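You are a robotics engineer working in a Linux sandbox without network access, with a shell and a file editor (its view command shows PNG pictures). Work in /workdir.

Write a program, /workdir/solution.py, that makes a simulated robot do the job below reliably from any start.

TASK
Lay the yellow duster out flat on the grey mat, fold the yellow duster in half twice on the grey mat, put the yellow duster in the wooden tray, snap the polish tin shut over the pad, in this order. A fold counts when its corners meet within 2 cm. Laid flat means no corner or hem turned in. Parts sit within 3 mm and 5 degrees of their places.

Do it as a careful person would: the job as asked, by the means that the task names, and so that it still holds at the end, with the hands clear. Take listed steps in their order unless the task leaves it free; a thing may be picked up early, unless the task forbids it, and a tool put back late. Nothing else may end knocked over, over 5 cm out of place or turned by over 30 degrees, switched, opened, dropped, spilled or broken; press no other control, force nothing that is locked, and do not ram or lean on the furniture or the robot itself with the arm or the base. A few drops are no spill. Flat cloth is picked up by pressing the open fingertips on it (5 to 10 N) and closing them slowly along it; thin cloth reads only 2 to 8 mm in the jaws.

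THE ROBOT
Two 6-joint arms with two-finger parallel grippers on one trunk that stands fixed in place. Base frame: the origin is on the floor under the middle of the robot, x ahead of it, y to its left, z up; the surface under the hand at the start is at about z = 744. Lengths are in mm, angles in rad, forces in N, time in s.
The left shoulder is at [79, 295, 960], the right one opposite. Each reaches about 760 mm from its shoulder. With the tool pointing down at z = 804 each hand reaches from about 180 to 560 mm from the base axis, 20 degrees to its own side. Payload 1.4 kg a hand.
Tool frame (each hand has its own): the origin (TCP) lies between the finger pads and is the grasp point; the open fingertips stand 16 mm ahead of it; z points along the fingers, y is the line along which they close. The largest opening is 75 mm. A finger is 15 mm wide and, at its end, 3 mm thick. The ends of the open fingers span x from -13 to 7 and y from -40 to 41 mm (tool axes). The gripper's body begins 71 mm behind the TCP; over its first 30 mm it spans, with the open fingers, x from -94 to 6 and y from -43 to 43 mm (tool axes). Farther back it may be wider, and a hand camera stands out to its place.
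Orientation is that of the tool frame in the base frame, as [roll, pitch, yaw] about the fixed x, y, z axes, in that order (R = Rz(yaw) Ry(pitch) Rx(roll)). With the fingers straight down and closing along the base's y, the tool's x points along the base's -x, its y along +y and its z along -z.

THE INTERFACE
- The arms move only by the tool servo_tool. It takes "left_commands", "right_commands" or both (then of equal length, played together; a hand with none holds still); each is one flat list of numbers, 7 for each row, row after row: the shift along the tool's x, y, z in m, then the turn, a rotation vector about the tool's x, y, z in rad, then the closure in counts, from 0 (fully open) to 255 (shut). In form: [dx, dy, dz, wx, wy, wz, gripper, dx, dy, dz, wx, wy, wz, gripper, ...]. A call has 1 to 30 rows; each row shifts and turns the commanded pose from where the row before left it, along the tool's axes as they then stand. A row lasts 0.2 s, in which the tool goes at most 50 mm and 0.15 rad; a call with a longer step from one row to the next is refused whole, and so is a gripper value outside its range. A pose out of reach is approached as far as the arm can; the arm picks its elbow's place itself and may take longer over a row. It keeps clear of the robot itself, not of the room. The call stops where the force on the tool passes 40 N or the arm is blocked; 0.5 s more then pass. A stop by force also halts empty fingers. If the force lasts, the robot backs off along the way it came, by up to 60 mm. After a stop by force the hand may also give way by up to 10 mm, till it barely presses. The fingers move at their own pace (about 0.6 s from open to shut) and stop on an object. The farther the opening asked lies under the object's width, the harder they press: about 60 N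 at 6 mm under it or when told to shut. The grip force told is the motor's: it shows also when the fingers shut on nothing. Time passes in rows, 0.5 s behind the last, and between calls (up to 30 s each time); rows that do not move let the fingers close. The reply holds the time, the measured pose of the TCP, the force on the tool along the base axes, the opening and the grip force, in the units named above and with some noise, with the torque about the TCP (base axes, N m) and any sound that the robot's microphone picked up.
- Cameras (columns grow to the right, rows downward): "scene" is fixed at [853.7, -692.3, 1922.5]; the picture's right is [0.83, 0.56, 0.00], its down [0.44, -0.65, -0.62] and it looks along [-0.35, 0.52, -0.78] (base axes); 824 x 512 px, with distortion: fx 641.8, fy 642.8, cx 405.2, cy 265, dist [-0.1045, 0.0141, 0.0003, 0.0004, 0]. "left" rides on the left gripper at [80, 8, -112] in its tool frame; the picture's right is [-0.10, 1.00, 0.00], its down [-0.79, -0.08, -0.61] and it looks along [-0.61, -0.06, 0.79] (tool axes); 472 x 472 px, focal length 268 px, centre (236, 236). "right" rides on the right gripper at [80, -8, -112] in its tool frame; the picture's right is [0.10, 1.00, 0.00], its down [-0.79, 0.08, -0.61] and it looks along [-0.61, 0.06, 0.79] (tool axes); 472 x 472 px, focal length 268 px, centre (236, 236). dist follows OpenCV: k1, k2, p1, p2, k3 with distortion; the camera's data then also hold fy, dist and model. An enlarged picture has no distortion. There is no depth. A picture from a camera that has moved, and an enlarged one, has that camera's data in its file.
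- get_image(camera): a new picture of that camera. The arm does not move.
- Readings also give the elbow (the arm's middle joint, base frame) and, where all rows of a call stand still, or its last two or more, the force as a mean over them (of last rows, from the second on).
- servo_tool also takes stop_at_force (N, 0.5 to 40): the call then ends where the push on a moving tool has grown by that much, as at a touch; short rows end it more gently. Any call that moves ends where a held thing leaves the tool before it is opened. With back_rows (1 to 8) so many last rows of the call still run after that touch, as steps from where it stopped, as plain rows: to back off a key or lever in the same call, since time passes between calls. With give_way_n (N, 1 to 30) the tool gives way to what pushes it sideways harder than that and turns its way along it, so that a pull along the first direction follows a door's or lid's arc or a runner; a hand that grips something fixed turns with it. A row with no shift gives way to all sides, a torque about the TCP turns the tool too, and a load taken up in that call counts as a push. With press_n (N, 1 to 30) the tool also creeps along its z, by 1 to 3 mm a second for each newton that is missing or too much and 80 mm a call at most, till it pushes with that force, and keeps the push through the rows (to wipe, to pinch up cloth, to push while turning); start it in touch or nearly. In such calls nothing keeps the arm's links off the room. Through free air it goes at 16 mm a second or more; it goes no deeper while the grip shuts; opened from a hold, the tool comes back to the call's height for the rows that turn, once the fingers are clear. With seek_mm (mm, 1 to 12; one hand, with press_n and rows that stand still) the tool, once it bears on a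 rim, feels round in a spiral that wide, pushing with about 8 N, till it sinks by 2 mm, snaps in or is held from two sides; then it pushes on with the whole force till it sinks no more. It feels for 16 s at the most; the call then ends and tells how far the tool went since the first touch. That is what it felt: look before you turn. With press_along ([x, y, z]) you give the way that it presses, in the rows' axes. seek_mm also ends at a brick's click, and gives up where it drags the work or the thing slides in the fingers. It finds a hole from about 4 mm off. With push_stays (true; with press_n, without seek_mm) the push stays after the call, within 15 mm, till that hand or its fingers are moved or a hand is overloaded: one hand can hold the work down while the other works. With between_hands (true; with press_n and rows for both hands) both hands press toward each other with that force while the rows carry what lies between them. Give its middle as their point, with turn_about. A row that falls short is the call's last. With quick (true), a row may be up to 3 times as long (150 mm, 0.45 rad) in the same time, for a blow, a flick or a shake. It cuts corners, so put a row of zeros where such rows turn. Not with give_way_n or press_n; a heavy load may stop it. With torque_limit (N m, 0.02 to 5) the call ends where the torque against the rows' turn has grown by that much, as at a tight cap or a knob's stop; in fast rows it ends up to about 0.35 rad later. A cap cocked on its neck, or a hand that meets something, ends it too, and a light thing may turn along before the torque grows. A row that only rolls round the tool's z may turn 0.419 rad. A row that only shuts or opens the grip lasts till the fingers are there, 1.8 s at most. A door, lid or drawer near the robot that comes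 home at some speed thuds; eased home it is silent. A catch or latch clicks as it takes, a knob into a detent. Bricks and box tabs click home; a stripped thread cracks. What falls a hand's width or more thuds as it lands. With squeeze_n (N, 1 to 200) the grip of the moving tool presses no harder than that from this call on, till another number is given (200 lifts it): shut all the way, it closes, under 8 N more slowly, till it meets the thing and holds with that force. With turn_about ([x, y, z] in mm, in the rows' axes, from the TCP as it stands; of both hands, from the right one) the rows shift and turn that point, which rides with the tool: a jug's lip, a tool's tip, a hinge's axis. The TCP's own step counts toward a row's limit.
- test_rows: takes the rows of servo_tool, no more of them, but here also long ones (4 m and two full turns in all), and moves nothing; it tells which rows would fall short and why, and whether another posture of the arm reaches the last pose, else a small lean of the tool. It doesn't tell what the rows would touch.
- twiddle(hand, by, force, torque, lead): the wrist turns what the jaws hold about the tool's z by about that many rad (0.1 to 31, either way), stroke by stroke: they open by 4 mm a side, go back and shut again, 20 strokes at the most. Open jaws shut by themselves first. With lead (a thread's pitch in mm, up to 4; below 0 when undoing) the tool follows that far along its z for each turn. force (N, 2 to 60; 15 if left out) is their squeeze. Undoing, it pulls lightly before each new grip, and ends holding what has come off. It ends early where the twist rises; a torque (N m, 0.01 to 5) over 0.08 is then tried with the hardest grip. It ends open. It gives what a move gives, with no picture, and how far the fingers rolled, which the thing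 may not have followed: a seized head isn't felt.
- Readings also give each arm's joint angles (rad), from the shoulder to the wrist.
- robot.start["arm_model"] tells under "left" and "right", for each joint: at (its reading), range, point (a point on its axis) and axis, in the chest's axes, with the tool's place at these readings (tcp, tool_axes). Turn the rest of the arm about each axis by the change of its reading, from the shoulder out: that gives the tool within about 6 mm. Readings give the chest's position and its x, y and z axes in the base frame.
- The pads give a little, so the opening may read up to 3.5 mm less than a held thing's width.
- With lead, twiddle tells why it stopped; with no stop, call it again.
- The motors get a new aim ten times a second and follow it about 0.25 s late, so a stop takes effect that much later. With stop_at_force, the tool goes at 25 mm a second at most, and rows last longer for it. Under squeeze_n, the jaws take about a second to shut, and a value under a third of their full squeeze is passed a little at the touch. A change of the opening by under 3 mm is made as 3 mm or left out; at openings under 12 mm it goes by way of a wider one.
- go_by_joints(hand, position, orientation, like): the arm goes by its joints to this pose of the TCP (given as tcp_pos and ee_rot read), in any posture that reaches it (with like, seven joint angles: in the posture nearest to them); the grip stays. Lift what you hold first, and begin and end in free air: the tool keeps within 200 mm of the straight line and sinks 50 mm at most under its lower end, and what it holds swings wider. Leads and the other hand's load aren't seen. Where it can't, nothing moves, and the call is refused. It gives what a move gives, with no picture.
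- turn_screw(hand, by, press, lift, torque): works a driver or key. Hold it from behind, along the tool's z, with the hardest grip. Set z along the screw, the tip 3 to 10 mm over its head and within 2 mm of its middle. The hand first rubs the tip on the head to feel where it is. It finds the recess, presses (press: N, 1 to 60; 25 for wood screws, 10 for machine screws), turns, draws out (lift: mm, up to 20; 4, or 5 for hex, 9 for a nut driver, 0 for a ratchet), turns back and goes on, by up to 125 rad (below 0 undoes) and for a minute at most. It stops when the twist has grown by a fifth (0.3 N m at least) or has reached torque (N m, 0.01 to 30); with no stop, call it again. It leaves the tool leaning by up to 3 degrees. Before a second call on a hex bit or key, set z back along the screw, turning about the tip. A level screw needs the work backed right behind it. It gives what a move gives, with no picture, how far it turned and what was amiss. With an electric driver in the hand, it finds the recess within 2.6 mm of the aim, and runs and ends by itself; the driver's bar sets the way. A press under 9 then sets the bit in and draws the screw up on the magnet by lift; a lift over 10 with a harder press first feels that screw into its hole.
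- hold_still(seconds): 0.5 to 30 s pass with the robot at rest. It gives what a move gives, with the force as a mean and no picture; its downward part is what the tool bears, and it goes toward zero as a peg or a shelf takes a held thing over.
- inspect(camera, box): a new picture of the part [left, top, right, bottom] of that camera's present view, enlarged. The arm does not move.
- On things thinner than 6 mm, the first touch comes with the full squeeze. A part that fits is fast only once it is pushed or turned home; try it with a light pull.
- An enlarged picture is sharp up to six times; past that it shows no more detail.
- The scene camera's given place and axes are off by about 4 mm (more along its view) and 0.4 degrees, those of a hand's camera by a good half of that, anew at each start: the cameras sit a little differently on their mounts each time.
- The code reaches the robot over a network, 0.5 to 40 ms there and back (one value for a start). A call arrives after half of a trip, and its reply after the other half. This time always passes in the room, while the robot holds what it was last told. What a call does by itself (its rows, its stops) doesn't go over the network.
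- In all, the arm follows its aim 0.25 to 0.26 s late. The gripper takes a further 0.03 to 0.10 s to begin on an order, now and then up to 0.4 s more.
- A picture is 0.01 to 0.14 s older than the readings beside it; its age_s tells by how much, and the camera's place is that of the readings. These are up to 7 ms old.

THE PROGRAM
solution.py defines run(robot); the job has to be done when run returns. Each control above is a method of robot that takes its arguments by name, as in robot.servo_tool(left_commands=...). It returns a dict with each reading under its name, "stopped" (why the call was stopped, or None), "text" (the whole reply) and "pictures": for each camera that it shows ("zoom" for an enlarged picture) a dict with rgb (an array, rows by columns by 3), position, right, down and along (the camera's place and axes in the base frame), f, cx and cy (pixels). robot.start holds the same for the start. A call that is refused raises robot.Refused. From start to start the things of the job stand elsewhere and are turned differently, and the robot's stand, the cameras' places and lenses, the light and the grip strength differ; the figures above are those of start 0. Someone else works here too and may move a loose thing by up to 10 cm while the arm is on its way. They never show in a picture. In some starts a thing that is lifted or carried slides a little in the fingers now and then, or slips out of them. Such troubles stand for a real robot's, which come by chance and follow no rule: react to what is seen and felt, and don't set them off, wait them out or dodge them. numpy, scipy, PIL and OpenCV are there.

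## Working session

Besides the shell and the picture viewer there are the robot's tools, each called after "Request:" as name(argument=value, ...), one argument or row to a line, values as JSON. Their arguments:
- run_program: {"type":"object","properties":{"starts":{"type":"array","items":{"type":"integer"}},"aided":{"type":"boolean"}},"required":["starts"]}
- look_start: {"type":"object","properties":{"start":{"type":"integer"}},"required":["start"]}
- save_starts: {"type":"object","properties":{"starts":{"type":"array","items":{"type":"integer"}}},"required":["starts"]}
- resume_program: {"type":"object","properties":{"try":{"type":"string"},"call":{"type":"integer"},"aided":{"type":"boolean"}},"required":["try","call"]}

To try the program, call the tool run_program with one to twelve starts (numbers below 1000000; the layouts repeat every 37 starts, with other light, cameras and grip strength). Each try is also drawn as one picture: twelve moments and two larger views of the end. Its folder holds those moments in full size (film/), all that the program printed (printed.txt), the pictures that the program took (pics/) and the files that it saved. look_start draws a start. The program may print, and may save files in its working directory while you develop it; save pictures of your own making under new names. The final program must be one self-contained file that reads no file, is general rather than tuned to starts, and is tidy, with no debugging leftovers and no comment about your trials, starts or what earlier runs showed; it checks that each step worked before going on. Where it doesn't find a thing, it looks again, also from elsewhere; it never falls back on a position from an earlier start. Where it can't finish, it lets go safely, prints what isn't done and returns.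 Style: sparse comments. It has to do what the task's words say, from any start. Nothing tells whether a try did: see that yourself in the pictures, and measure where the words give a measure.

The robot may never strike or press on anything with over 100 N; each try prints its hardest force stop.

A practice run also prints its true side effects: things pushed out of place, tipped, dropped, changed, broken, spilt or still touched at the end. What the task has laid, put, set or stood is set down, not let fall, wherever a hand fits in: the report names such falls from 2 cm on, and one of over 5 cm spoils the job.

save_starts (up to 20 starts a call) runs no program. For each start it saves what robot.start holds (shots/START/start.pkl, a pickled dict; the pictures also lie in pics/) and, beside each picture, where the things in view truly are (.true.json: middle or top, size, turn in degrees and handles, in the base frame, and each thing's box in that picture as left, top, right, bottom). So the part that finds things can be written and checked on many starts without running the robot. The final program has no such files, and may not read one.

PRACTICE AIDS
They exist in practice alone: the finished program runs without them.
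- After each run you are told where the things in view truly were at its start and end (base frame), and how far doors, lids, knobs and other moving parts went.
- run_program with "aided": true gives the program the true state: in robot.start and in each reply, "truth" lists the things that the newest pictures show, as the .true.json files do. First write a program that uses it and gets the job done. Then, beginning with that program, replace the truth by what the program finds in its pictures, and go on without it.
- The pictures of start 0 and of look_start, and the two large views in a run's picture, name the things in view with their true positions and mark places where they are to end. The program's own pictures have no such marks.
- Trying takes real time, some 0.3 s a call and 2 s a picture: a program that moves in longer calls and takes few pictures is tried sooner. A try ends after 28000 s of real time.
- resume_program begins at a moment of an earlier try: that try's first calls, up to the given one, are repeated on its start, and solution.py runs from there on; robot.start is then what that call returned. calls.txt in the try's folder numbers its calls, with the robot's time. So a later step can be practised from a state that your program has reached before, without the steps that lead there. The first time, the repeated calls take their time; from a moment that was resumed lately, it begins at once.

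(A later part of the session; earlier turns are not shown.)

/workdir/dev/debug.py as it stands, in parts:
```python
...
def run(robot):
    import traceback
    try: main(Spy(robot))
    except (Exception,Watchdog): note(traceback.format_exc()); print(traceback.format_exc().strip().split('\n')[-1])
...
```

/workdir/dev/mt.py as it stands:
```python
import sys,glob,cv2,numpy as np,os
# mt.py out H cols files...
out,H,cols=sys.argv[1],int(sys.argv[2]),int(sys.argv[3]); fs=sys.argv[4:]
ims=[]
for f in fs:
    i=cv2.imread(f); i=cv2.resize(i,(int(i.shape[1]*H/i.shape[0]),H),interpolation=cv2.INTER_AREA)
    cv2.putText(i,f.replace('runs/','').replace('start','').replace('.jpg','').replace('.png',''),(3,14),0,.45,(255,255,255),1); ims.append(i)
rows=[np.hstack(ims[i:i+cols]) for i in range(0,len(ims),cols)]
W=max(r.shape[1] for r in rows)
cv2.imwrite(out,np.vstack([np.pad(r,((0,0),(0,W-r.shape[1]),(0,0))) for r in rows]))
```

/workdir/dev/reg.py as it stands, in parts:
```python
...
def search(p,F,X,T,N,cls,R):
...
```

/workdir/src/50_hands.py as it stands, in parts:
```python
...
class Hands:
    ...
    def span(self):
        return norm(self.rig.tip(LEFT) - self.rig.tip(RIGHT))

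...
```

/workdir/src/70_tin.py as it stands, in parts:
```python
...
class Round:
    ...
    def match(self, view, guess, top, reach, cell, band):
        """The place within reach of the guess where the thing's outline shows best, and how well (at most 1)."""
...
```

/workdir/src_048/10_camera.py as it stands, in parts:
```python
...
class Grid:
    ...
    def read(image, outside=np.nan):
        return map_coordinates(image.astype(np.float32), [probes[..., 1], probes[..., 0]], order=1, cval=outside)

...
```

```bash
cd /workdir; for s in 3 4 29 2 9; do echo == $s; grep -E "^PAT|comb|patted|^SURVEY|SMOOTH|^STRIP" runs/050_start$s/log.txt | tail -14 | cut -c1-190 | sed -E 's/TRUE//; s/lengths//'; done; python3 - <<'E'
import re,subprocess
fs=[]
for s in (3,4,29,2,9):
    for l in open(f'/workdir/runs/050_start{s}/log.txt'):
        m=re.match(r'PEEK (\d+) (\w)\w+ patted',l)
        if m: fs.append(f'runs/050_start{s}/p{m.group(2)}{int(m.group(1)):02d}.jpg')
subprocess.run(['python3','dev/mt.py','view/a.jpg','330','4',*fs])
E
```

```text
== 3
SURVEY  [286.5 209.8 308.1 263.5] dent 19.94 area 0.59 yaw 8.85  [[597, 27, 769], [560, -236, 755], [411, -258, 745], [348, -19, 745]] pairs [254. 151. 151. 247.] all 341 top 775.
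SURVEY  [346.6 267.6 339.8 275.2] dent 11.37 area 0.77 yaw 0.49  [[389, 36, 745], [398, -314, 750], [598, -246, 748], [591, 15, 746]] pairs [203. 211. 211. 203.] all 381 top 779.0
SURVEY  [354.2 345.1 347.4 349. ] dent 11.35 area 1.02 yaw -0.05  [[291, 63, 745], [298, -294, 747], [650, -290, 745], [641, 44, 766]] pairs [351. 352. 335. 335.] all 503 top 766.
PAT left [646.7  52.1] [-10.6 -25.1  67.1]
   comb [-14.4 -15.9  10.7] [ 0.4 -0.5  0.3]
   comb [1.9 2.3 6.2] [-0.1 -0.4  0.9]
PEEK 17 left patted [653.   48.3 815.6] 2.2 [ 2.5 -1.3 -0.4]  [[292, 63, 745], [298, -294, 746], [650, -290, 745], [637, 53, 755]] pairs [345. 352. 343. 343.] all 503 top 758.0
PAT right [ 645.4 -295.4] [  0.2 -24.3   0.5]
   comb [-13.4  14.2   9.7] [-3.2  0.4  1.1]
   comb [ 0.8 -1.4  5.1] [-3.  -0.3 -0.3]
PEEK 19 right patted [ 646.7 -296.5  823.7] 1.9 [-2.  -0.6 -0.3]  [[292, 63, 745], [298, -294, 746], [653, -289, 745], [636, 53, 755]] pairs [344. 355. 343. 343.] all 504 top 758.0
SURVEY  [354.4 340.1 345.8 343.4] dent 11.44 area 1.0 yaw -0.08  [[292, 63, 745], [298, -294, 746], [653, -289, 745], [636, 53, 755]] pairs [344. 355. 343. 343.] all 504 top 758.0
SURVEY  [354.4 340.1 345.8 343.4] dent 11.44 area 1.0 yaw -0.08  [[292, 63, 745], [298, -294, 746], [653, -289, 745], [636, 53, 755]] pairs [344. 355. 343. 343.] all 504 top 758.0
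STRIP  [359.3 163.5 363.9 184.9] dent 29.86 flat was [354.4 340.1 345.8 343.4]  [[466, -10, 745], [484, -367, 745], [485, -384, 745], [487, -36, 758]] pairs [36. 17. 17. 36.] all 
== 4
SURVEY  [451.5 237.7 320.2 166.6] dent 115.67 area 0.48 yaw 9.71  [[589, -74, 746], [597, -336, 751], [483, -300, 745], [547, 38, 741]] pairs [120. 120. 120. 120.] all 377 top 774
SURVEY  [343.2 287.9 350.  292.4] dent 11.85 area 0.84 yaw 0.88  [[376, -1, 753], [371, -350, 751], [608, -347, 748], [630, -13, 746]] pairs [254. 237. 237. 254.] all 425 top 771.
SURVEY  [353.7 342.4 350.3 355. ] dent 16.02 area 1.02 yaw 0.15  [[317, 11, 750], [326, -346, 746], [676, -342, 745], [652, -9, 761]] pairs [336. 350. 334. 334.] all 504 top 761.0
PAT left [683.8  15.1] [-16.7 -36.5  65.5]
   comb [-13.6 -14.   10.1] [-3.   1.5 -0.1]
   comb [2.7 0.5 7. ] [-0.9 -1.   0.9]
PEEK 16 left patted [681.8  12.9 822.5] 2.9 [ 0.2  0.4 -1.1]  [[319, 12, 750], [326, -346, 746], [676, -342, 745], [662, 0, 764]] pairs [343. 350. 343. 343.] all 503 top 764.0
PAT right [ 679.9 -335.2] [ -1.7 -30.   -3.2]
   comb [-15.5  17.3   9.5] [-3.5  0.5  0.5]
   comb [ 1.6 -3.3  4.1] [-0.7 -0.9  0.3]
PEEK 18 right patted [ 685.7 -335.2  824.6] 2.3 [-1.3 -0.6  0.4]  [[321, 8, 750], [330, -349, 746], [683, -341, 745], [662, 0, 764]] pairs [341. 353. 342. 341.] all 503 top 764.0
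SURVEY  [352.7 345.7 350.5 351.2] dent 8.91 area 1.02 yaw 0.75  [[321, 8, 750], [330, -349, 746], [683, -341, 745], [662, 0, 764]] pairs [341. 353. 342. 341.] all 503 top 764.0
SURVEY  [352.7 345.7 350.5 351.2] dent 8.91 area 1.02 yaw 0.75  [[321, 8, 750], [330, -349, 746], [683, -341, 745], [662, 0, 764]] pairs [341. 353. 342. 341.] all 503 top 764.0
STRIP  [357.4 173.7 353.7 174.5] dent 7.33 flat was [352.7 345.7 350.5 351.2]  [[510, -35, 745], [507, -392, 745], [507, -393, 746], [500, -54, 766]] pairs [30.  1.  1. 30.] all 3
== 29
SURVEY  [348.7 265.3 349.1 260.9] dent 20.78 area 0.77 yaw 3.62  [[616, -249, 752], [417, -271, 745], [397, 84, 745], [605, 67, 746]] pairs [200. 200. 209. 209.] all 399 top 772.0
SURVEY  [349.6 345.4 353.4 346.3] dent 19.17 area 1.01 yaw 0.34  [[655, -245, 750], [305, -246, 745], [302, 108, 745], [629, 74, 755]] pairs [320. 350. 329. 320.] all 499 top 760.
PAT left [653.4 116.7] [ -7.2 -23.3  72.8]
   comb [-14.5 -16.2   8.8] [-3.2  0.7 -0.2]
   comb [3.9 2.5 4.5] [-4.3  1.   0.5]
PEEK 14 left patted [647.4 114.7 822.5] 1.2 [-0.9  0.  -1.1]  [[655, -245, 750], [305, -245, 745], [304, 110, 745], [647, 89, 768]] pairs [335. 350. 344. 335.] all 499 top 768.0
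PAT right [ 652.2 -236.7] [  2.9 -27.1   6.1]
   comb [-15.   15.6   8.4] [-2.7 -0.4  0.6]
   comb [ 3.1 -1.9  3.9] [-3.8  0.4  0.3]
PEEK 16 right patted [ 649.1 -232.9  821.5] 1.9 [ 0.4 -0.2 -0.2]  [[661, -245, 748], [305, -246, 745], [304, 109, 745], [648, 90, 768]] pairs [336. 355. 345. 336.] all 503 top 768.0
SMOOTH left 14.9 [319.7 -59.3]
SURVEY  [350.3 348.3 350.8 353.3] dent 10.01 area 1.03 yaw 0.04  [[657, -244, 748], [306, -247, 745], [302, 111, 745], [644, 89, 768]] pairs [334. 351. 343. 334.] all 502 top 768.
SURVEY  [350.3 348.3 350.8 353.3] dent 10.01 area 1.03 yaw 0.04  [[657, -244, 748], [306, -247, 745], [302, 111, 745], [644, 89, 768]] pairs [334. 351. 343. 334.] all 502 top 768.
STRIP  [354.  169.9 356.5 174. ] dent 5.07 flat was [350.3 348.3 350.8 353.3]  [[495, -372, 750], [491, -373, 745], [496, -15, 745], [482, -35, 769]] pairs [ 6.  6. 34. 34.] all 3
== 2
SURVEY  [411.5 146.3 420.3 178.4] dent 73.9 area 0.42 yaw -8.24  [[503, -180, 750], [605, -381, 757], [546, -175, 745], [607, 61, 745]] pairs [ 44. 215.  44. 244.] all 442 top 773
SURVEY  [341.5 286.5 354.7 293.5] dent 10.66 area 0.84 yaw 1.9  [[610, -247, 748], [391, -266, 745], [372, 81, 746], [609, 86, 747]] pairs [220. 220. 237. 237.] all 414 top 763.0
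SURVEY  [352.8 344.1 353.  354.4] dent 10.45 area 1.03 yaw 1.69  [[684, -233, 756], [335, -248, 745], [317, 109, 745], [670, 112, 764]] pairs [345. 349. 354. 345.] all 502 top 764
PAT left [674.2 114. ] [ -7.9 -26.   73.2]
   comb [-12.6 -14.6   9.4] [-3.4 -0.5  0.3]
   comb [3.8 0.8 6.1] [-0.2 -0.4 -0.5]
PEEK 14 left patted [677.  111.4 821.7] 2.8 [-1.4  0.4 -0.6]  [[684, -235, 753], [335, -246, 745], [325, 113, 745], [682, 110, 754]] pairs [345. 349. 357. 345.] all 500 top 754.0
PAT right [ 682.6 -238.9] [  3.1 -31.4   5.6]
   comb [-14.5  15.   10.2] [-1.8 -0.7 -0.5]
   comb [ 3.5 -2.   5.7] [-3.   0.2  1.8]
PEEK 16 right patted [ 681.  -237.   820.8] 2.0 [ 2.9 -0.3 -0.4]  [[691, -235, 750], [342, -248, 745], [325, 110, 745], [682, 110, 754]] pairs [345. 349. 357. 345.] all 503 top 757.0
SURVEY  [356.1 346.  344.5 353.5] dent 7.62 area 1.02 yaw 1.09  [[691, -235, 750], [342, -248, 745], [325, 110, 745], [682, 110, 754]] pairs [345. 349. 357. 345.] all 503 top 757.
SURVEY  [356.1 346.  344.5 353.5] dent 7.62 area 1.02 yaw 1.09  [[691, -235, 750], [342, -248, 745], [325, 110, 745], [682, 110, 754]] pairs [345. 349. 357. 345.] all 503 top 757.
STRIP  [356.6 172.3 353.8 175.7] dent 4.79 flat was [356.1 346.  344.5 353.5]  [[513, -363, 752], [510, -366, 748], [509, -8, 745], [508, -9, 756]] pairs [ 6.  6. 11. 11.] all 358
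== 9
   comb [1.8 2.1 4.7] [-2.7  1.1  0.2]
PEEK 16 left patted [646.2 142.5 829. ] 1.0 [ 3.3 -1.6  0. ]  [[633, -203, 745], [284, -184, 754], [303, 168, 745], [645, 141, 756]] pairs [344. 350. 343. 343.] all 497 top 756.0
PAT right [ 632.3 -201.5] [  4.1 -24.    9.8]
   comb [-13.5  17.2  10. ] [-2.3 -1.2  0.3]
   comb [ 1.8 -1.6  4.7] [-2.5 -0.1  0. ]
PEEK 18 right patted [ 631.3 -200.   827.8] 2.4 [2.6 0.7 0. ]  [[637, -203, 745], [284, -184, 754], [303, 168, 745], [645, 141, 756]] pairs [344. 353. 343. 343.] all 499 top 756.0
SURVEY  [353.5 343.6 346.1 350. ] dent 10.71 area 1.01 yaw -3.02  [[637, -203, 745], [284, -184, 754], [303, 168, 745], [645, 141, 756]] pairs [344. 353. 343. 343.] all 499 top 75
PAT left [655.5 144.2] [ -7.2 -27.7 -14.7]
   comb [-14.5 -14.6   9.1] [-2.2  0.9  0.9]
   comb [1.9 2.4 4.7] [-3.1  0.5  0.6]
PEEK 21 left patted [651.  141.9 826.6] 1.0 [ 3.3 -0.5 -0.8]  [[637, -203, 745], [284, -184, 754], [303, 168, 745], [648, 142, 752]] pairs [345. 353. 346. 345.] all 499 top 758.0
SURVEY  [353.7 344.2 346.6 350.4] dent 9.67 area 1.01 yaw -2.96  [[637, -203, 745], [284, -184, 754], [303, 168, 745], [648, 142, 752]] pairs [345. 353. 346. 345.] all 499 top 758
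SURVEY  [353.7 344.2 346.6 350.4] dent 9.67 area 1.01 yaw -2.96  [[637, -203, 745], [284, -184, 754], [303, 168, 745], [648, 142, 752]] pairs [345. 353. 346. 345.] all 499 top 758
STRIP  [351.1 174.1 357.1 168.3] dent 12.16 flat was [353.7 344.2 346.6 350.4]  [[484, -316, 747], [480, -313, 745], [484, 44, 745], [476, 34, 756]] pairs [ 5.  5. 17. 17.] all 36
```

View /workdir/view/a.jpg

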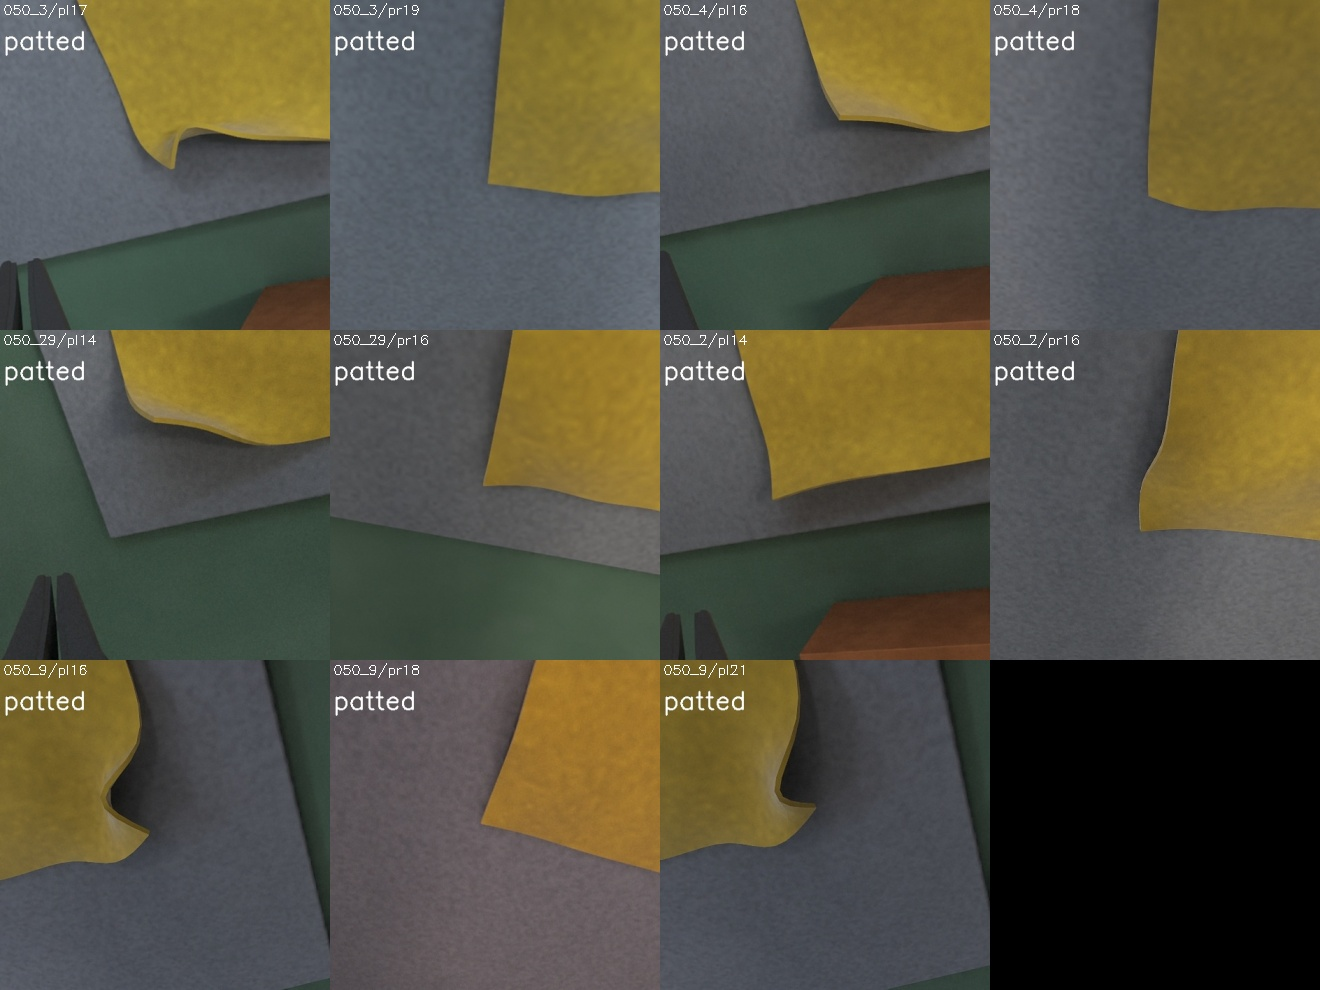

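```bash
cd /workdir; python3 - <<'E'
import glob,re,numpy as np
for f in sorted(glob.glob('runs/049*/log.txt')+glob.glob('runs/050*/log.txt')):
    L=open(f).read().split('\n'); nips={}; last=None
    for i,l in enumerate(L):
        if l.startswith('LAY pair'): nips={}; pair=l; last='pair'
        if l.startswith('NIP') and last=='pair': nips[l.split()[1]]=(l.split()[3],re.search(r'att \[(.*)\]',l).group(1))
        if l.startswith('stretch'): span=l.split()[1]
        if l.startswith('LAY out'): last='out'
        if l.startswith('SURVEY') and last=='out':
            last=None
            m=re.search(r'area ([\d.]+).*TRUE (\[\[.*?\]\])',l)
            if m and float(m.group(1))>.95 and len(nips)==2:
                C=np.array(eval(m.group(2))); far=C[np.argsort(C[:,0])[2:]]; far=far[np.argsort(-far[:,1])]
                idx=[int(np.argmin(np.abs(C-c).sum(1))) for c in far]
                print(f[5:-8].ljust(12),'span',span[:3],'L',idx[0],'z',far[0,2]-744,nips['left'],'  R',idx[1],'z',far[1,2]-744,nips['right'],pair.split()[-1])
E
```

```text
049_start0   span 312 L 0 z 1 ('1.8', ' 0.8 -2.8 15.7')   R 3 z 2 ('2.1', ' 32.9 -17.4  62.1') True
049_start1   span 331 L 3 z 20 ('2.0', '-36.3  -8.5 -76.8')   R 2 z 11 ('2.0', '  6.6 -24.9  14.8') False
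049_start1   span 331 L 3 z 20 ('2.0', '-36.3  -8.5 -76.8')   R 2 z 11 ('2.0', '  6.6 -24.9  14.8') False
049_start10  span 310 L 2 z 7 ('2.8', '-0.2 -2.9 -3.1')   R 1 z 24 ('4.2', ' -0.9  -2.7 -19.3') True
049_start10  span 310 L 2 z 8 ('2.8', '-0.2 -2.9 -3.1')   R 1 z 24 ('4.2', ' -0.9  -2.7 -19.3') True
049_start19  span 280 L 0 z 7 ('5.2', ' 2.8 -0.8 74.4')   R 1 z 3 ('1.8', ' -2.3  -1.7 -52.8') True
049_start2   span 311 L 3 z 13 ('2.2', ' -1.5 -31.5  -2.8')   R 0 z 10 ('2.0', ' 2.8  0.3 96.3') False
049_start22  span 329 L 1 z 4 ('2.1', ' 2.3 -1.7 54.7')   R 2 z 1 ('6.3', ' 2.8 -0.7 76.3') True
049_start29  span 286 L 2 z 12 ('4.8', ' -2.9  -0.  -89.6')   R 1 z 10 ('3.6', ' 0.  -2.9  0.1') True
049_start3   span 243 L 3 z 5 ('5.6', ' -2.9  -0.  -89.7')   R 2 z 1 ('1.6', ' 0.4 -2.8  7.7') True
049_start5   span 325 L 1 z 1 ('1.7', ' 2.2 -1.8 49.9')   R 2 z 12 ('4.6', ' 1.5 -2.5 30.8') True
049_start9   span 250 L 3 z 4 ('1.8', '  3.6 -13.9  14.4')   R 2 z 1 ('1.8', '15.1 -8.3 61.3') True
050_start0   span 308 L 0 z 5 ('1.8', ' 1.  -2.7 21.3')   R 3 z 8 ('4.1', ' 27.1 -21.1  52. ') True
050_start10  span 285 L 1 z 8 ('5.9', '  -2.8    0.6 -102.2')   R 2 z 6 ('4.5', '-0.4 -2.8 -8. ') True
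050_start19  span 325 L 3 z 9 ('2.9', ' 2.9 -4.9 30.5')   R 2 z 2 ('1.8', ' 24.2 -28.3  40.5') True
050_start2   span 311 L 3 z 20 ('2.4', '-19.9 -24.4 -39.2')   R 0 z 12 ('2.2', ' -1.9  -2.1 -42.3') True
050_start22  span 312 L 0 z 1 ('1.8', '-37.1   3.5 -95.4')   R 1 z 5 ('2.1', ' -0.8 -22.9  -2. ') True
050_start29  span 327 L 3 z 11 ('2.7', '  4.  -37.    6.2')   R 0 z 6 ('2.2', ' -1.7  -2.3 -35.2') True
050_start3   span 265 L 3 z 22 ('5.0', ' 0.2 -2.9  3.7')   R 2 z 1 ('6.2', ' 0.4 -2.8  7.6') True
050_start4   span 318 L 3 z 17 ('2.2', ' 19.2 -31.9  31. ')   R 2 z 1 ('2.0', ' 0.3 -2.8  6.2') True
050_start5   span 311 L 1 z 10 ('3.0', ' 2.2 -1.8 51.4')   R 2 z 7 ('2.6', ' 1.2 -2.6 23.9') True
050_start9   span 304 L 3 z 19 ('8.8', ' 10.3 -35.8  16. ')   R 0 z 1 ('2.1', ' -1.9  -2.2 -40.4') True
```

```bash
cd /workdir; cat src/30_outline.py; sed -n 1,75p src/10_camera.py
```

```text
# ---------------------------------------------------------------- outlines

def filled(mask):
    contours, _ = cv2.findContours(mask.astype(np.uint8), cv2.RETR_EXTERNAL, cv2.CHAIN_APPROX_NONE)
    return cv2.drawContours(np.zeros(mask.shape, np.uint8), contours, -1, 1, cv2.FILLED) > 0


def fit_line(points):
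    middle = points.mean(0)
    direction = np.linalg.svd(points - middle, full_matrices=False)[2][0]
    return middle, direction * np.sign(direction @ (points[-1] - points[0]))


def crossing(first, second):
    return first[0] + first[1] * ((second[0] - first[0]) @ across(second[1])) / (first[1] @ across(second[1]) + 1e-9)


def straight_run(points, slack=6):
    """The chord from the first point as far as the points keep to a straight line."""
    for end in range(10, len(points), 3):
        if abs((points[:end] - points[0]) @ across(unit(points[end] - points[0]))).max() > slack:
            return points[end - 3] - points[0]
    return points[-1] - points[0]


class Tip:
    """A place on the rim; its quality tells how much it looks like one of the duster's corners."""

    def __init__(self, outline, index):
        sides = [outline.rim[(index + way * np.arange(200)) % len(outline.rim)] for way in (1, -1)]
        lines = [fit_line(side[5:26]) for side in sides]
        self.point = outline.rim[index]
        self.angle = (heading(lines[1][1]) - heading(lines[0][1])) % (2 * np.pi)
        self.inward = toward(heading(lines[0][1]) + self.angle / 2)
        self.hems = [straight_run(side) for side in sides]
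        self.blunt = norm(crossing(*lines) - self.point)
        if self.blunt < 9 and abs(self.angle - np.pi / 2) < 0.45:
            self.point = crossing(*lines)
        square = np.exp(-((self.angle - np.pi / 2) / 0.35) ** 2 - (max(self.blunt - 4, 0) / 7) ** 2)
        straight = np.mean([min(norm(hem) / 120, 1) for hem in self.hems])
        self.quality = max(square * (0.4 + 0.6 * straight), float(np.interp(self.angle, (1.1, 2.6), (0.45, 0))))

    def link(self, other):
        """How likely the other tip is the next corner along one of this one's hems."""
        chord = other.point - self.point
        fits = max(np.exp(-(wrap(heading(hem) - heading(chord)) / 0.22) ** 2) * min(norm(hem) / norm(chord), 1) ** 0.5
                   for hem in self.hems)
        return self.quality * fits * np.interp(norm(chord), (120, 320, 375, 410), (0, 1, 1, 0))


class Outline:
    """Where a thing lies: of its colour in some view and of another in none."""

    CELL = 2

    def __init__(self, frame, views, colour=View.yellow, z=MAT_Z + 2, thinnest=1):
        self.grid, self.views = Grid(frame, 560, self.CELL), views
        level = self.grid.level(z)
        seen, bare = np.zeros((2, *level.shape[:2]), bool)
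        for view in views:
            thing = filled(colour(view))
            seen |= view.sample(thing, level) > 0.5
            bare |= view.sample(~thing & ~view.hidden, level) > 0.5
        self.mask = filled(largest(grown(shrunk(seen & ~bare, thinnest), thinnest)))
        self.area = self.mask.sum() * self.CELL ** 2
        if self.area < 2500:
            raise Setback('it is not in sight')
        contour = max(cv2.findContours(self.mask.astype(np.uint8), cv2.RETR_EXTERNAL, cv2.CHAIN_APPROX_NONE)[0],
                      key=len)[:, 0]
        self.rim, self.sure = self.traced(contour, grown(bare, 3)[contour[:, 1], contour[:, 0]])
        self.points = self.grid.points[self.mask]
        self.centre = self.points.mean(0)

    def traced(self, contour, sure):
        """The rim anticlockwise in steps of one cell, and where it borders on bare table."""
        rim = gaussian_filter1d(self.grid.place(contour), 1.2, axis=0, mode='wrap')
        if cv2.contourArea(rim.astype(np.float32), True) < 0:
            rim, sure = rim[::-1], sure[::-1]
        way = np.r_[0, np.cumsum(np.linalg.norm(np.diff(rim, axis=0), axis=1))]
        steps = np.arange(0, way[-1], self.CELL)
        return np.c_[np.interp(steps, way, rim[:, 0]), np.interp(steps, way, rim[:, 1])], np.interp(steps, way, sure) > 0.5

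    def strayed(self, other):
        """How far most of the rim lies from the other outline's."""
        rim = self.rim[self.sure] if self.sure.any() else self.rim
        return np.median(np.linalg.norm(rim[::4, None] - other.rim, axis=2).min(1))

    def distance(self, point):
        return np.linalg.norm(self.rim - point, axis=1).min()

    def corner(self, guess, inward, reach=20):
        """The corner near the guess whose edges face against these two directions."""
        along = np.roll(self.rim, -3, 0) - np.roll(self.rim, 3, 0)
        facing = np.c_[-along[:, 1], along[:, 0]] @ inward.T / (np.linalg.norm(along, axis=1, keepdims=True) + 1e-9)
        for _ in range(2):
            local = (self.rim - guess) @ inward.T
            on_edge = self.sure[:, None] & (facing > 0.85) & (abs(local) < reach) & (abs(local[:, ::-1] - 28) < 24)
            guess = guess + [np.median(local[on, k]) if on.sum() > 4 else 0 for k, on in enumerate(on_edge.T)] @ inward
            reach = 12
        return guess

    def tips(self):
        """The places where the rim sticks out, and plain places between them."""
        ahead, behind = (np.roll(self.rim, shift, 0) - self.rim for shift in (-18, 18))
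        angles = (np.arctan2(behind[:, 1], behind[:, 0]) - np.arctan2(ahead[:, 1], ahead[:, 0])) % (2 * np.pi)
        free, found = self.sure & (angles < 3.4), []
        for index in np.argsort(angles):
            if free[index]:
                found.append(Tip(self, index))
                free[np.arange(index - 20, index + 21) % len(free)] = False
        return found


class Rectangle:
    """The four straight edges that fit an outline; the corners run anticlockwise from the near left one."""

    def __init__(self, outline, frame):
        rim = outline.rim
        corners = cv2.boxPoints(cv2.minAreaRect(rim.astype(np.float32))).astype(float)
        angles = [(heading(corner - corners.mean(0)) - frame.yaw - np.pi / 2) % (2 * np.pi) for corner in corners]
        corners = corners[np.argsort(angles)]
        for slack in (30, 12, 6):
            lines = []
            for start, end in zip(corners, np.roll(corners, -1, 0)):
                along, off = ((rim - start) @ np.c_[unit(end - start), across(unit(end - start))]).T
                near = (abs(along / norm(end - start) - 0.5) < 0.42) & (abs(off) < slack) & outline.sure
                lines.append(fit_line(rim[near]) if near.sum() > 10 else (start, unit(end - start)))
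            corners = np.array([crossing(lines[i - 1], lines[i]) for i in range(4)])
        self.corners, self.centre = corners, corners.mean(0)
        self.edges = np.roll(corners, -1, 0) - corners
        self.lengths = np.linalg.norm(self.edges, axis=1)
        self.width, self.depth = self.lengths[0::2].mean(), self.lengths[1::2].mean()
        self.yaw = heading(self.edges[1] - self.edges[3])
        border = np.vstack([corner + np.outer(np.linspace(0, 1, 60), edge) for corner, edge in zip(corners, self.edges)])
        apart = np.linalg.norm(border[:, None] - rim, axis=2)
        self.dent = max(apart.min(0)[outline.sure].max(initial=0), apart.min(1)[outline.sure[apart.argmin(1)]].max(initial=0))

    def misfit(self, first, second):
        """How far the edges are from having these two lengths in turn."""
        return min(abs(self.lengths - sides).max() for sides in ([first, second] * 2, [second, first] * 2))

    def inward(self, corner):
        """The directions of the two edges that leave a corner."""
        return np.array([unit(self.edges[corner]), across(unit(self.edges[corner]))])

    def middle(self, edge):
        """An edge's middle and the direction along it."""
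        return self.corners[edge] + self.edges[edge] / 2, unit(self.edges[edge])


# ---------------------------------------------------------------- pictures

class View:
    """A picture with its camera."""

    def __init__(self, picture):
        self.rgb = picture['rgb']
        self.position = np.array(picture['position'], float)
        self.axes = np.array([picture['right'], picture['down'], picture['along']], float)
        self.focal = vec(picture['f'], picture.get('fy', picture['f']))
        self.centre = vec(picture['cx'], picture['cy']) - 0.5
        self.dist = list(picture.get('dist', (0, 0)))[:2]
        self.hidden = np.zeros(self.rgb.shape[:2], bool)
        logs = np.log(cv2.GaussianBlur(self.rgb.astype(np.float32), (0, 0), 0.8) + 4)
        self.red, self.blue, self.light = logs[..., 0] - logs[..., 1], logs[..., 2] - logs[..., 1], logs[..., 1]

    def moved(self, rotation, pivot, shift):
        other = object.__new__(View)
        other.__dict__.update(self.__dict__)
        other.position = pivot + rotation @ (self.position - pivot) + shift
        other.axes = self.axes @ rotation.T
        return other

    def stretch(self, flat):
        r2 = np.minimum((flat ** 2).sum(-1, keepdims=True), 2)
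        return 1 + self.dist[0] * r2 + self.dist[1] * r2 ** 2

    def project(self, points):
        local = (np.asarray(points, float) - self.position) @ self.axes.T
        flat = local[..., :2] / np.maximum(local[..., 2:], 1)
        return flat * self.stretch(flat) * self.focal + self.centre

    def rays(self, pixels):
        seen = flat = (np.asarray(pixels, float) - self.centre) / self.focal
        for _ in range(4):
            flat = seen / self.stretch(flat)
        return flat @ self.axes[:2] + self.axes[2]

    def ground(self, pixels, z):
        rays = self.rays(pixels)
        return (self.position + rays * (z - self.position[2]) / rays[..., 2:])[..., :2]

    def sample(self, image, points):
        """The image's values where a grid of points appears; nan outside the picture."""
        pixels = np.clip(self.project(points), -9, 9999).astype(np.float32)
        return cv2.remap(image.astype(np.float32), pixels, None, cv2.INTER_LINEAR, borderValue=np.nan)

    def hide(self, points, margin):
        """Marks the convex body with these corners as standing in the way."""
        depth = (points - self.position) @ self.axes[2] - 10
        front, back = points[depth > 0], points[depth <= 0]
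        if len(front):
            share = depth[depth > 0][:, None] / (depth[depth > 0][:, None] - depth[depth <= 0])
            cut = front[:, None] + share[..., None] * (back - front[:, None])
            hull = cv2.convexHull(np.round(self.project(np.vstack([front, *cut]))).astype(np.int32))
            body = np.zeros(self.hidden.shape, np.uint8)
            cv2.fillConvexPoly(body, hull, 1)
            self.hidden |= grown(body, margin)

    def yellow(self):
        return (self.blue < -0.33) & (self.red < -0.55 * self.blue) & (self.red > -0.02)

    def green(self):
        return (self.red < -0.11) & (self.blue < -0.03)

    def grey(self):
        return (abs(self.red) < 0.13) & (self.blue > -0.06) & (self.blue < 0.25)

    def wooden(self):
        return (self.red > 0.22) & (self.red > -0.65 * self.blue) & (self.red < -2 * self.blue)

    def crimson(self):
        return (self.red > 0.3) & (self.red > -2 * self.blue)

    def shine(self):
```

```bash
cd /workdir; for s in 4 29 3 2 9 0; do grep -B60 "^STRIP" runs/050_start$s/log.txt | grep -E "^VIEW" | head -1 | awk -v s=$s '{printf "runs/050_start%s/v%02d.jpg\n", s, $2}'; done > /tmp/l; cat /tmp/l | tr '\n' ' '; python3 - <<'E'
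import subprocess,re
fs=[]
for s in (4,29,3,2,9,0):
    L=open(f'/workdir/runs/050_start{s}/log.txt').read().split('\n')
    i=max(k for k,l in enumerate(L) if l.startswith('SURVEY'))
    v=next(l for l in L[i::-1] if l.startswith('VIEW'))
    fs.append(f'runs/050_start{s}/v{int(v.split()[1]):02d}.jpg')
subprocess.run(['python3','dev/mt.py','view/a.jpg','500','3',*fs])
E
```

```text
runs/050_start4/v17.jpg runs/050_start29/v17.jpg runs/050_start3/v18.jpg runs/050_start2/v15.jpg runs/050_start9/v20.jpg runs/050_start0/v14.jpg 
```

View /workdir/view/a.jpg

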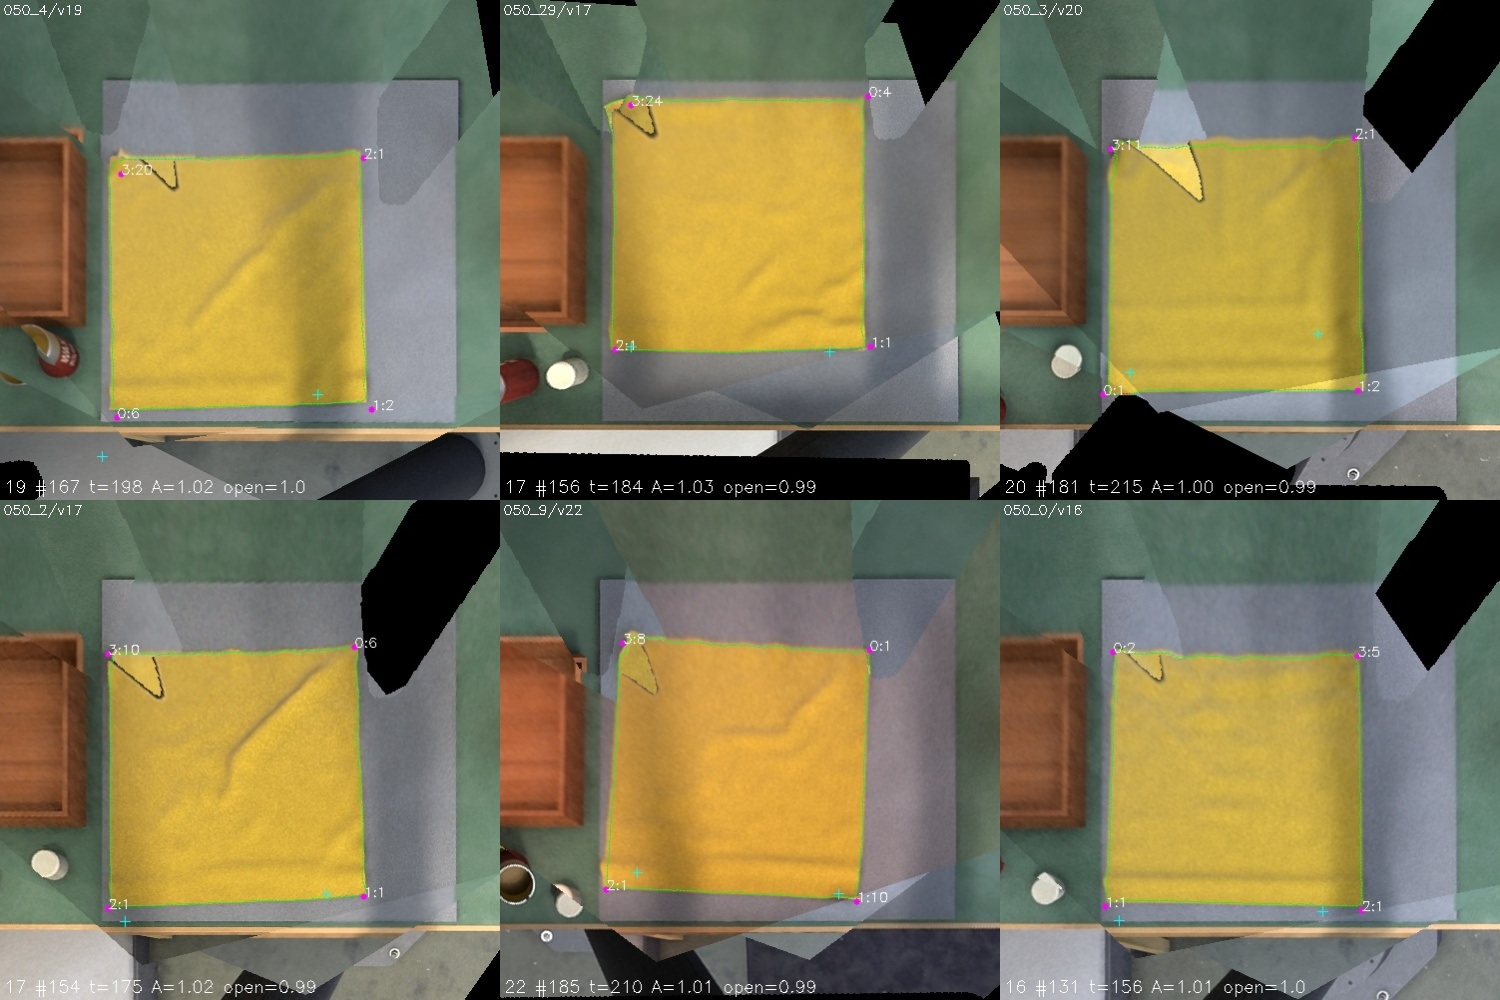

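```bash
cd /workdir; for s in 1 16; do echo == $s; grep -E "^LAY|^FETCH|SETBACK|^stretch|GAVE" runs/050_start$s/log.txt | cut -c1-130; done; python3 dev/seq.py 050 300 -6 1 16
```

```text
== 1
FETCH right False [ 390.2 -127.9]
LAY pair 1.98 [ 338.9 -118.7] [ 417.8 -348.3] q 0.33 0.28 links 0.01 0.0 True
stretch 262.48 3.24
FETCH right True [ 536.1 -251.3]
LAY pair 1.66 [ 370.8 -149.9] [ 564.3 -414. ] q 0.11 0.45 links 0.0 0.04 True
stretch 316.52 5.36
FETCH right True [ 641.9 -346.6]
LAY pair 1.86 [360.7 -94.3] [ 495.6 -384.1] q 0.49 0.0 links 0.0 0.0 True
stretch 322.21 3.45
FETCH right True [ 674.  -430.3]
LAY pair 1.28 [ 383.7 -175.9] [ 525.2 -457. ] q 0.0 0.45 links 0.0 0.12 True
stretch 282.2 5.82
LAY pair 1.76 [484.2   8.5] [ 653.6 -352.8] q 0.45 0.41 links 0.04 0.0 True
stretch 439.38 1.6
FETCH right True [ 599.1 -269. ]
SETBACK the duster does not lie flat
GAVE UP the duster does not lie flat
== 16
LAY pair 1.9 [616.   87.3] [ 446.7 -103.7] q 0.64 0.45 links 0.0 0.12 True
stretch 416.16 3.58
FETCH right True [ 540.3 -150.8]
LAY pair 1.34 [406.9  23.7] [ 569.  -328.4] q 0.45 0.45 links 0.01 0.02 True
stretch 378.09 3.71
FETCH right True [ 664.2 -314.4]
LAY pair 1.88 [367.4 -62.2] [ 561.3 -342.5] q 0.24 0.45 links 0.04 0.04 True
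stretch 356.63 4.1
FETCH right True [ 652.3 -254.4]
LAY pair 1.45 [439.7  35.9] [ 557.2 -333.2] q 0.45 0.45 links 0.06 0.19 True
stretch 426.85 3.34
FETCH right True [ 699.2 -363. ]
LAY pair 1.5 [524.7 -19.7] [ 542.3 -347.2] q 0.4 0.6 links 0.0 0.0 True
stretch 423.7 3.15
FETCH right True [ 711.8 -331.3]
SETBACK the duster does not lie flat
GAVE UP the duster does not lie flat
```

View /workdir/view/a.jpg

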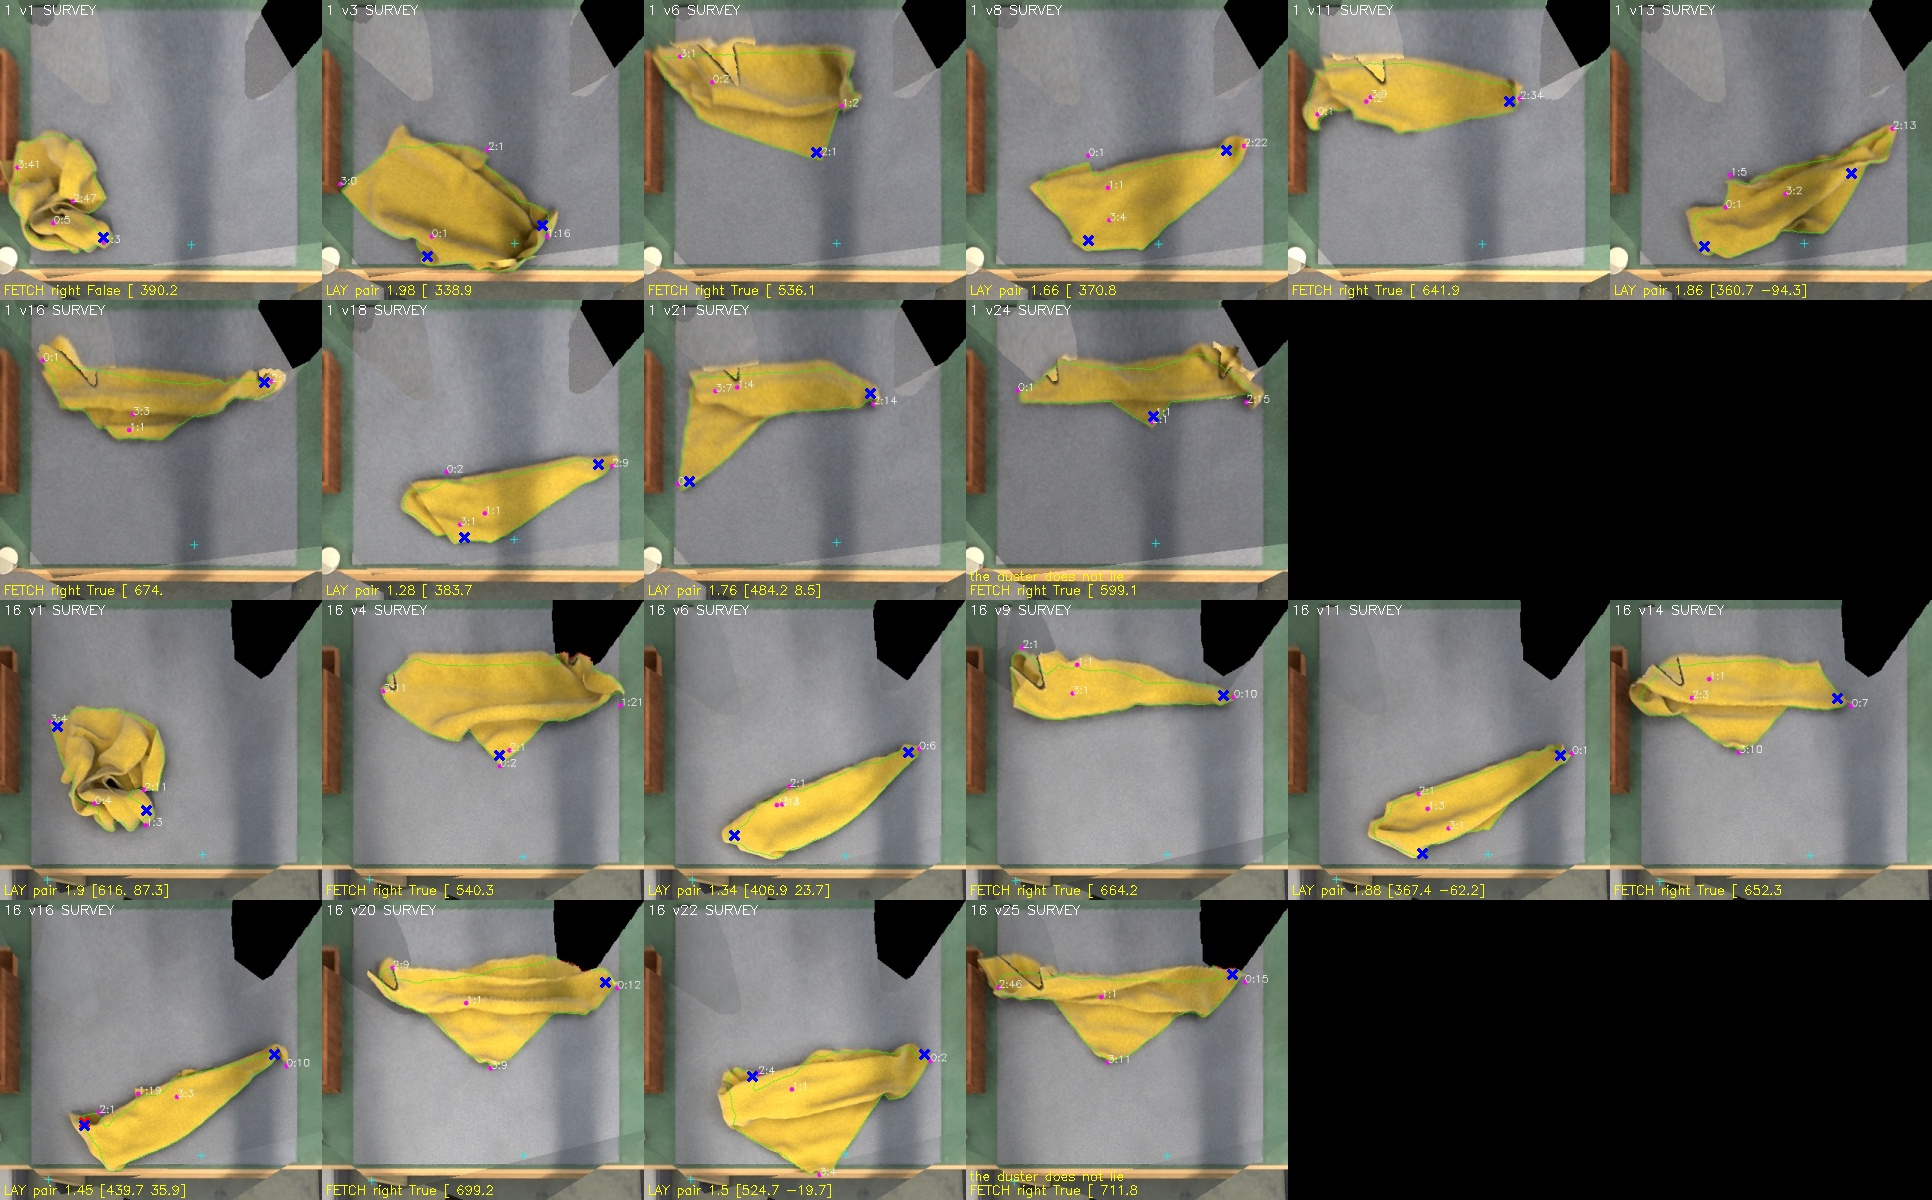

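```bash
cd /workdir; cat src/80_run.py; sed -n 1,60p src/00_geometry.py; cat dev/ed.py; cat dev/fl.sh
```

```text
# ---------------------------------------------------------------- the job

def tried(times, step, recover):
    """Runs a step until it works."""
    for left in reversed(range(times)):
        try:
            return step()
        except Setback as setback:
            note('SETBACK', setback)
            recover()
            if not left:
                raise


class Job:
    STEPS = ('laying the duster out', 'folding it', 'putting it in the tray', 'putting the pad in the tin',
             'snapping the tin shut')

    def __init__(self, robot):
        self.bench, self.done = Bench(robot), 0

    def get_ready(self):
        self.bench.find_mat()
        self.bench.calibrate()

    def do_duster(self):
        duster = Duster(self.bench)

        def whole():
            self.done = 0
            outline = duster.spread(ROUNDS)
            self.done = 1
            outline = duster.fold_twice(duster.fold_once(outline))
            self.done = 2
            duster.stow(outline)
            self.done = 3

        tried(TIMES, whole, duster.hands.give_back)

    def do_tin(self):
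        tin = Tin(self.bench)
        self.bench.park([RIGHT])
        for step in (tin.put_pad, tin.put_lid):
            tried(5, step, tin.give_back)
            self.done += 1


def run(robot):
    job = Job(robot)
    try:
        tried(2, job.get_ready, job.bench.park)
        job.do_duster()
        job.do_tin()
        print('Done.')
    except (Setback, robot.Refused) as trouble:
        print(f'Not done: {", ".join(Job.STEPS[job.done:])} ({trouble}).')
    with contextlib.suppress(Setback, robot.Refused):
        job.bench.park()
"""Lay out, fold and stow the duster, then snap the polish tin shut over its pad.

Lengths are in mm. A pose is (tip, R): the point between the fingertips and the tool's axes.
"""
import contextlib
import itertools

import cv2
import numpy as np
from scipy.ndimage import gaussian_filter1d, map_coordinates
from scipy.optimize import least_squares
from scipy.spatial.transform import Rotation

LEFT, RIGHT = HANDS = ('left', 'right')
SCENE = 'scene'
TABLE_Z, MAT_Z = 740.0, 744.0
MAT_HALF = np.array([240.0, 250.0])
SIDE = 348.0
ARM_BASE = {LEFT: np.array([60.0, 300.0, 960.0]), RIGHT: np.array([60.0, -300.0, 960.0])}
TIP = np.array([0.0, 0.0, 16.0])
UP = np.array([0.0, 0.0, 1.0])
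FULL_GAP = 75.0


class Setback(Exception):
    """A step did not work; it may be tried again."""


# ---------------------------------------------------------------- geometry

def vec(*values):
    return np.array(values, float)


def at(point, z):
    return vec(point[0], point[1], z)


def norm(v):
    return float(np.linalg.norm(v))


def unit(v):
    return v / (norm(v) + 1e-9)


def heading(v):
    return float(np.arctan2(v[1], v[0]))


def toward(angle):
    return vec(np.cos(angle), np.sin(angle))


def across(v):
    return vec(-v[1], v[0])


def wrap(angle, period=2 * np.pi):
    return (angle + period / 2) % period - period / 2
def sub(f,a,b):
    s=open(f).read(); assert s.count(a)==1,(f,a,s.count(a)); open(f,'w').write(s.replace(a,b))
def between(f,a,b,new):
    s=open(f).read(); i=s.index(a); j=s.index(b,i+len(a)); open(f,'w').write(s[:i]+new+s[j:])
G,C,R,O,B,H,D,T,J=['/workdir/src/'+n+'.py' for n in '00_geometry 10_camera 20_rig 30_outline 40_bench 50_hands 60_duster 70_tin 80_run'.split()]
#!/bin/sh
cd /workdir; r=$1; shift; for s in $@; do echo "== $s"; L=runs/${r}_start$s/log.txt; (grep ^SURVEY $L | tail -1;  grep -E "^(STRIP|PACK|STOWED|PEEK)" $L) | python3 -c "
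import sys,re,numpy as np
o=[]
for l in sys.stdin:
    m=re.search(r'TRUE (\[\[.*?\]\]) pairs (\[.*?\]) all (\d+)',l)
    if not m: continue
    w=l.split(); C=np.array(eval(m.group(1)))
    if w[0]=='SURVEY': o.append('flat z%s dent %s'%((C[:,2]-744).tolist(),re.search(r'dent (\S+)',l).group(1)))
    elif w[0]=='STRIP': o.append('strip %s z%s'%(sorted(set(np.array(m.group(2)[1:-1].split(),float).astype(int).tolist())),(C[:,2]-744).tolist()))
    elif w[0]=='PEEK':
        if w[3] in('nip',): o.append('nip'+w[2][0]+':'+re.search(r'\] (\S+) \[',l).group(1))
        elif w[3]=='raised': o.append('raised%s'%np.array(m.group(2)[1:-1].split(),float).astype(int).max())
        else: o.append(w[3]+':'+m.group(3))
    else: o.append(w[0]+':'+m.group(3)+' dent '+re.search(r'dent (\S+)',l).group(1))
print(' '.join(o))
"; done
```

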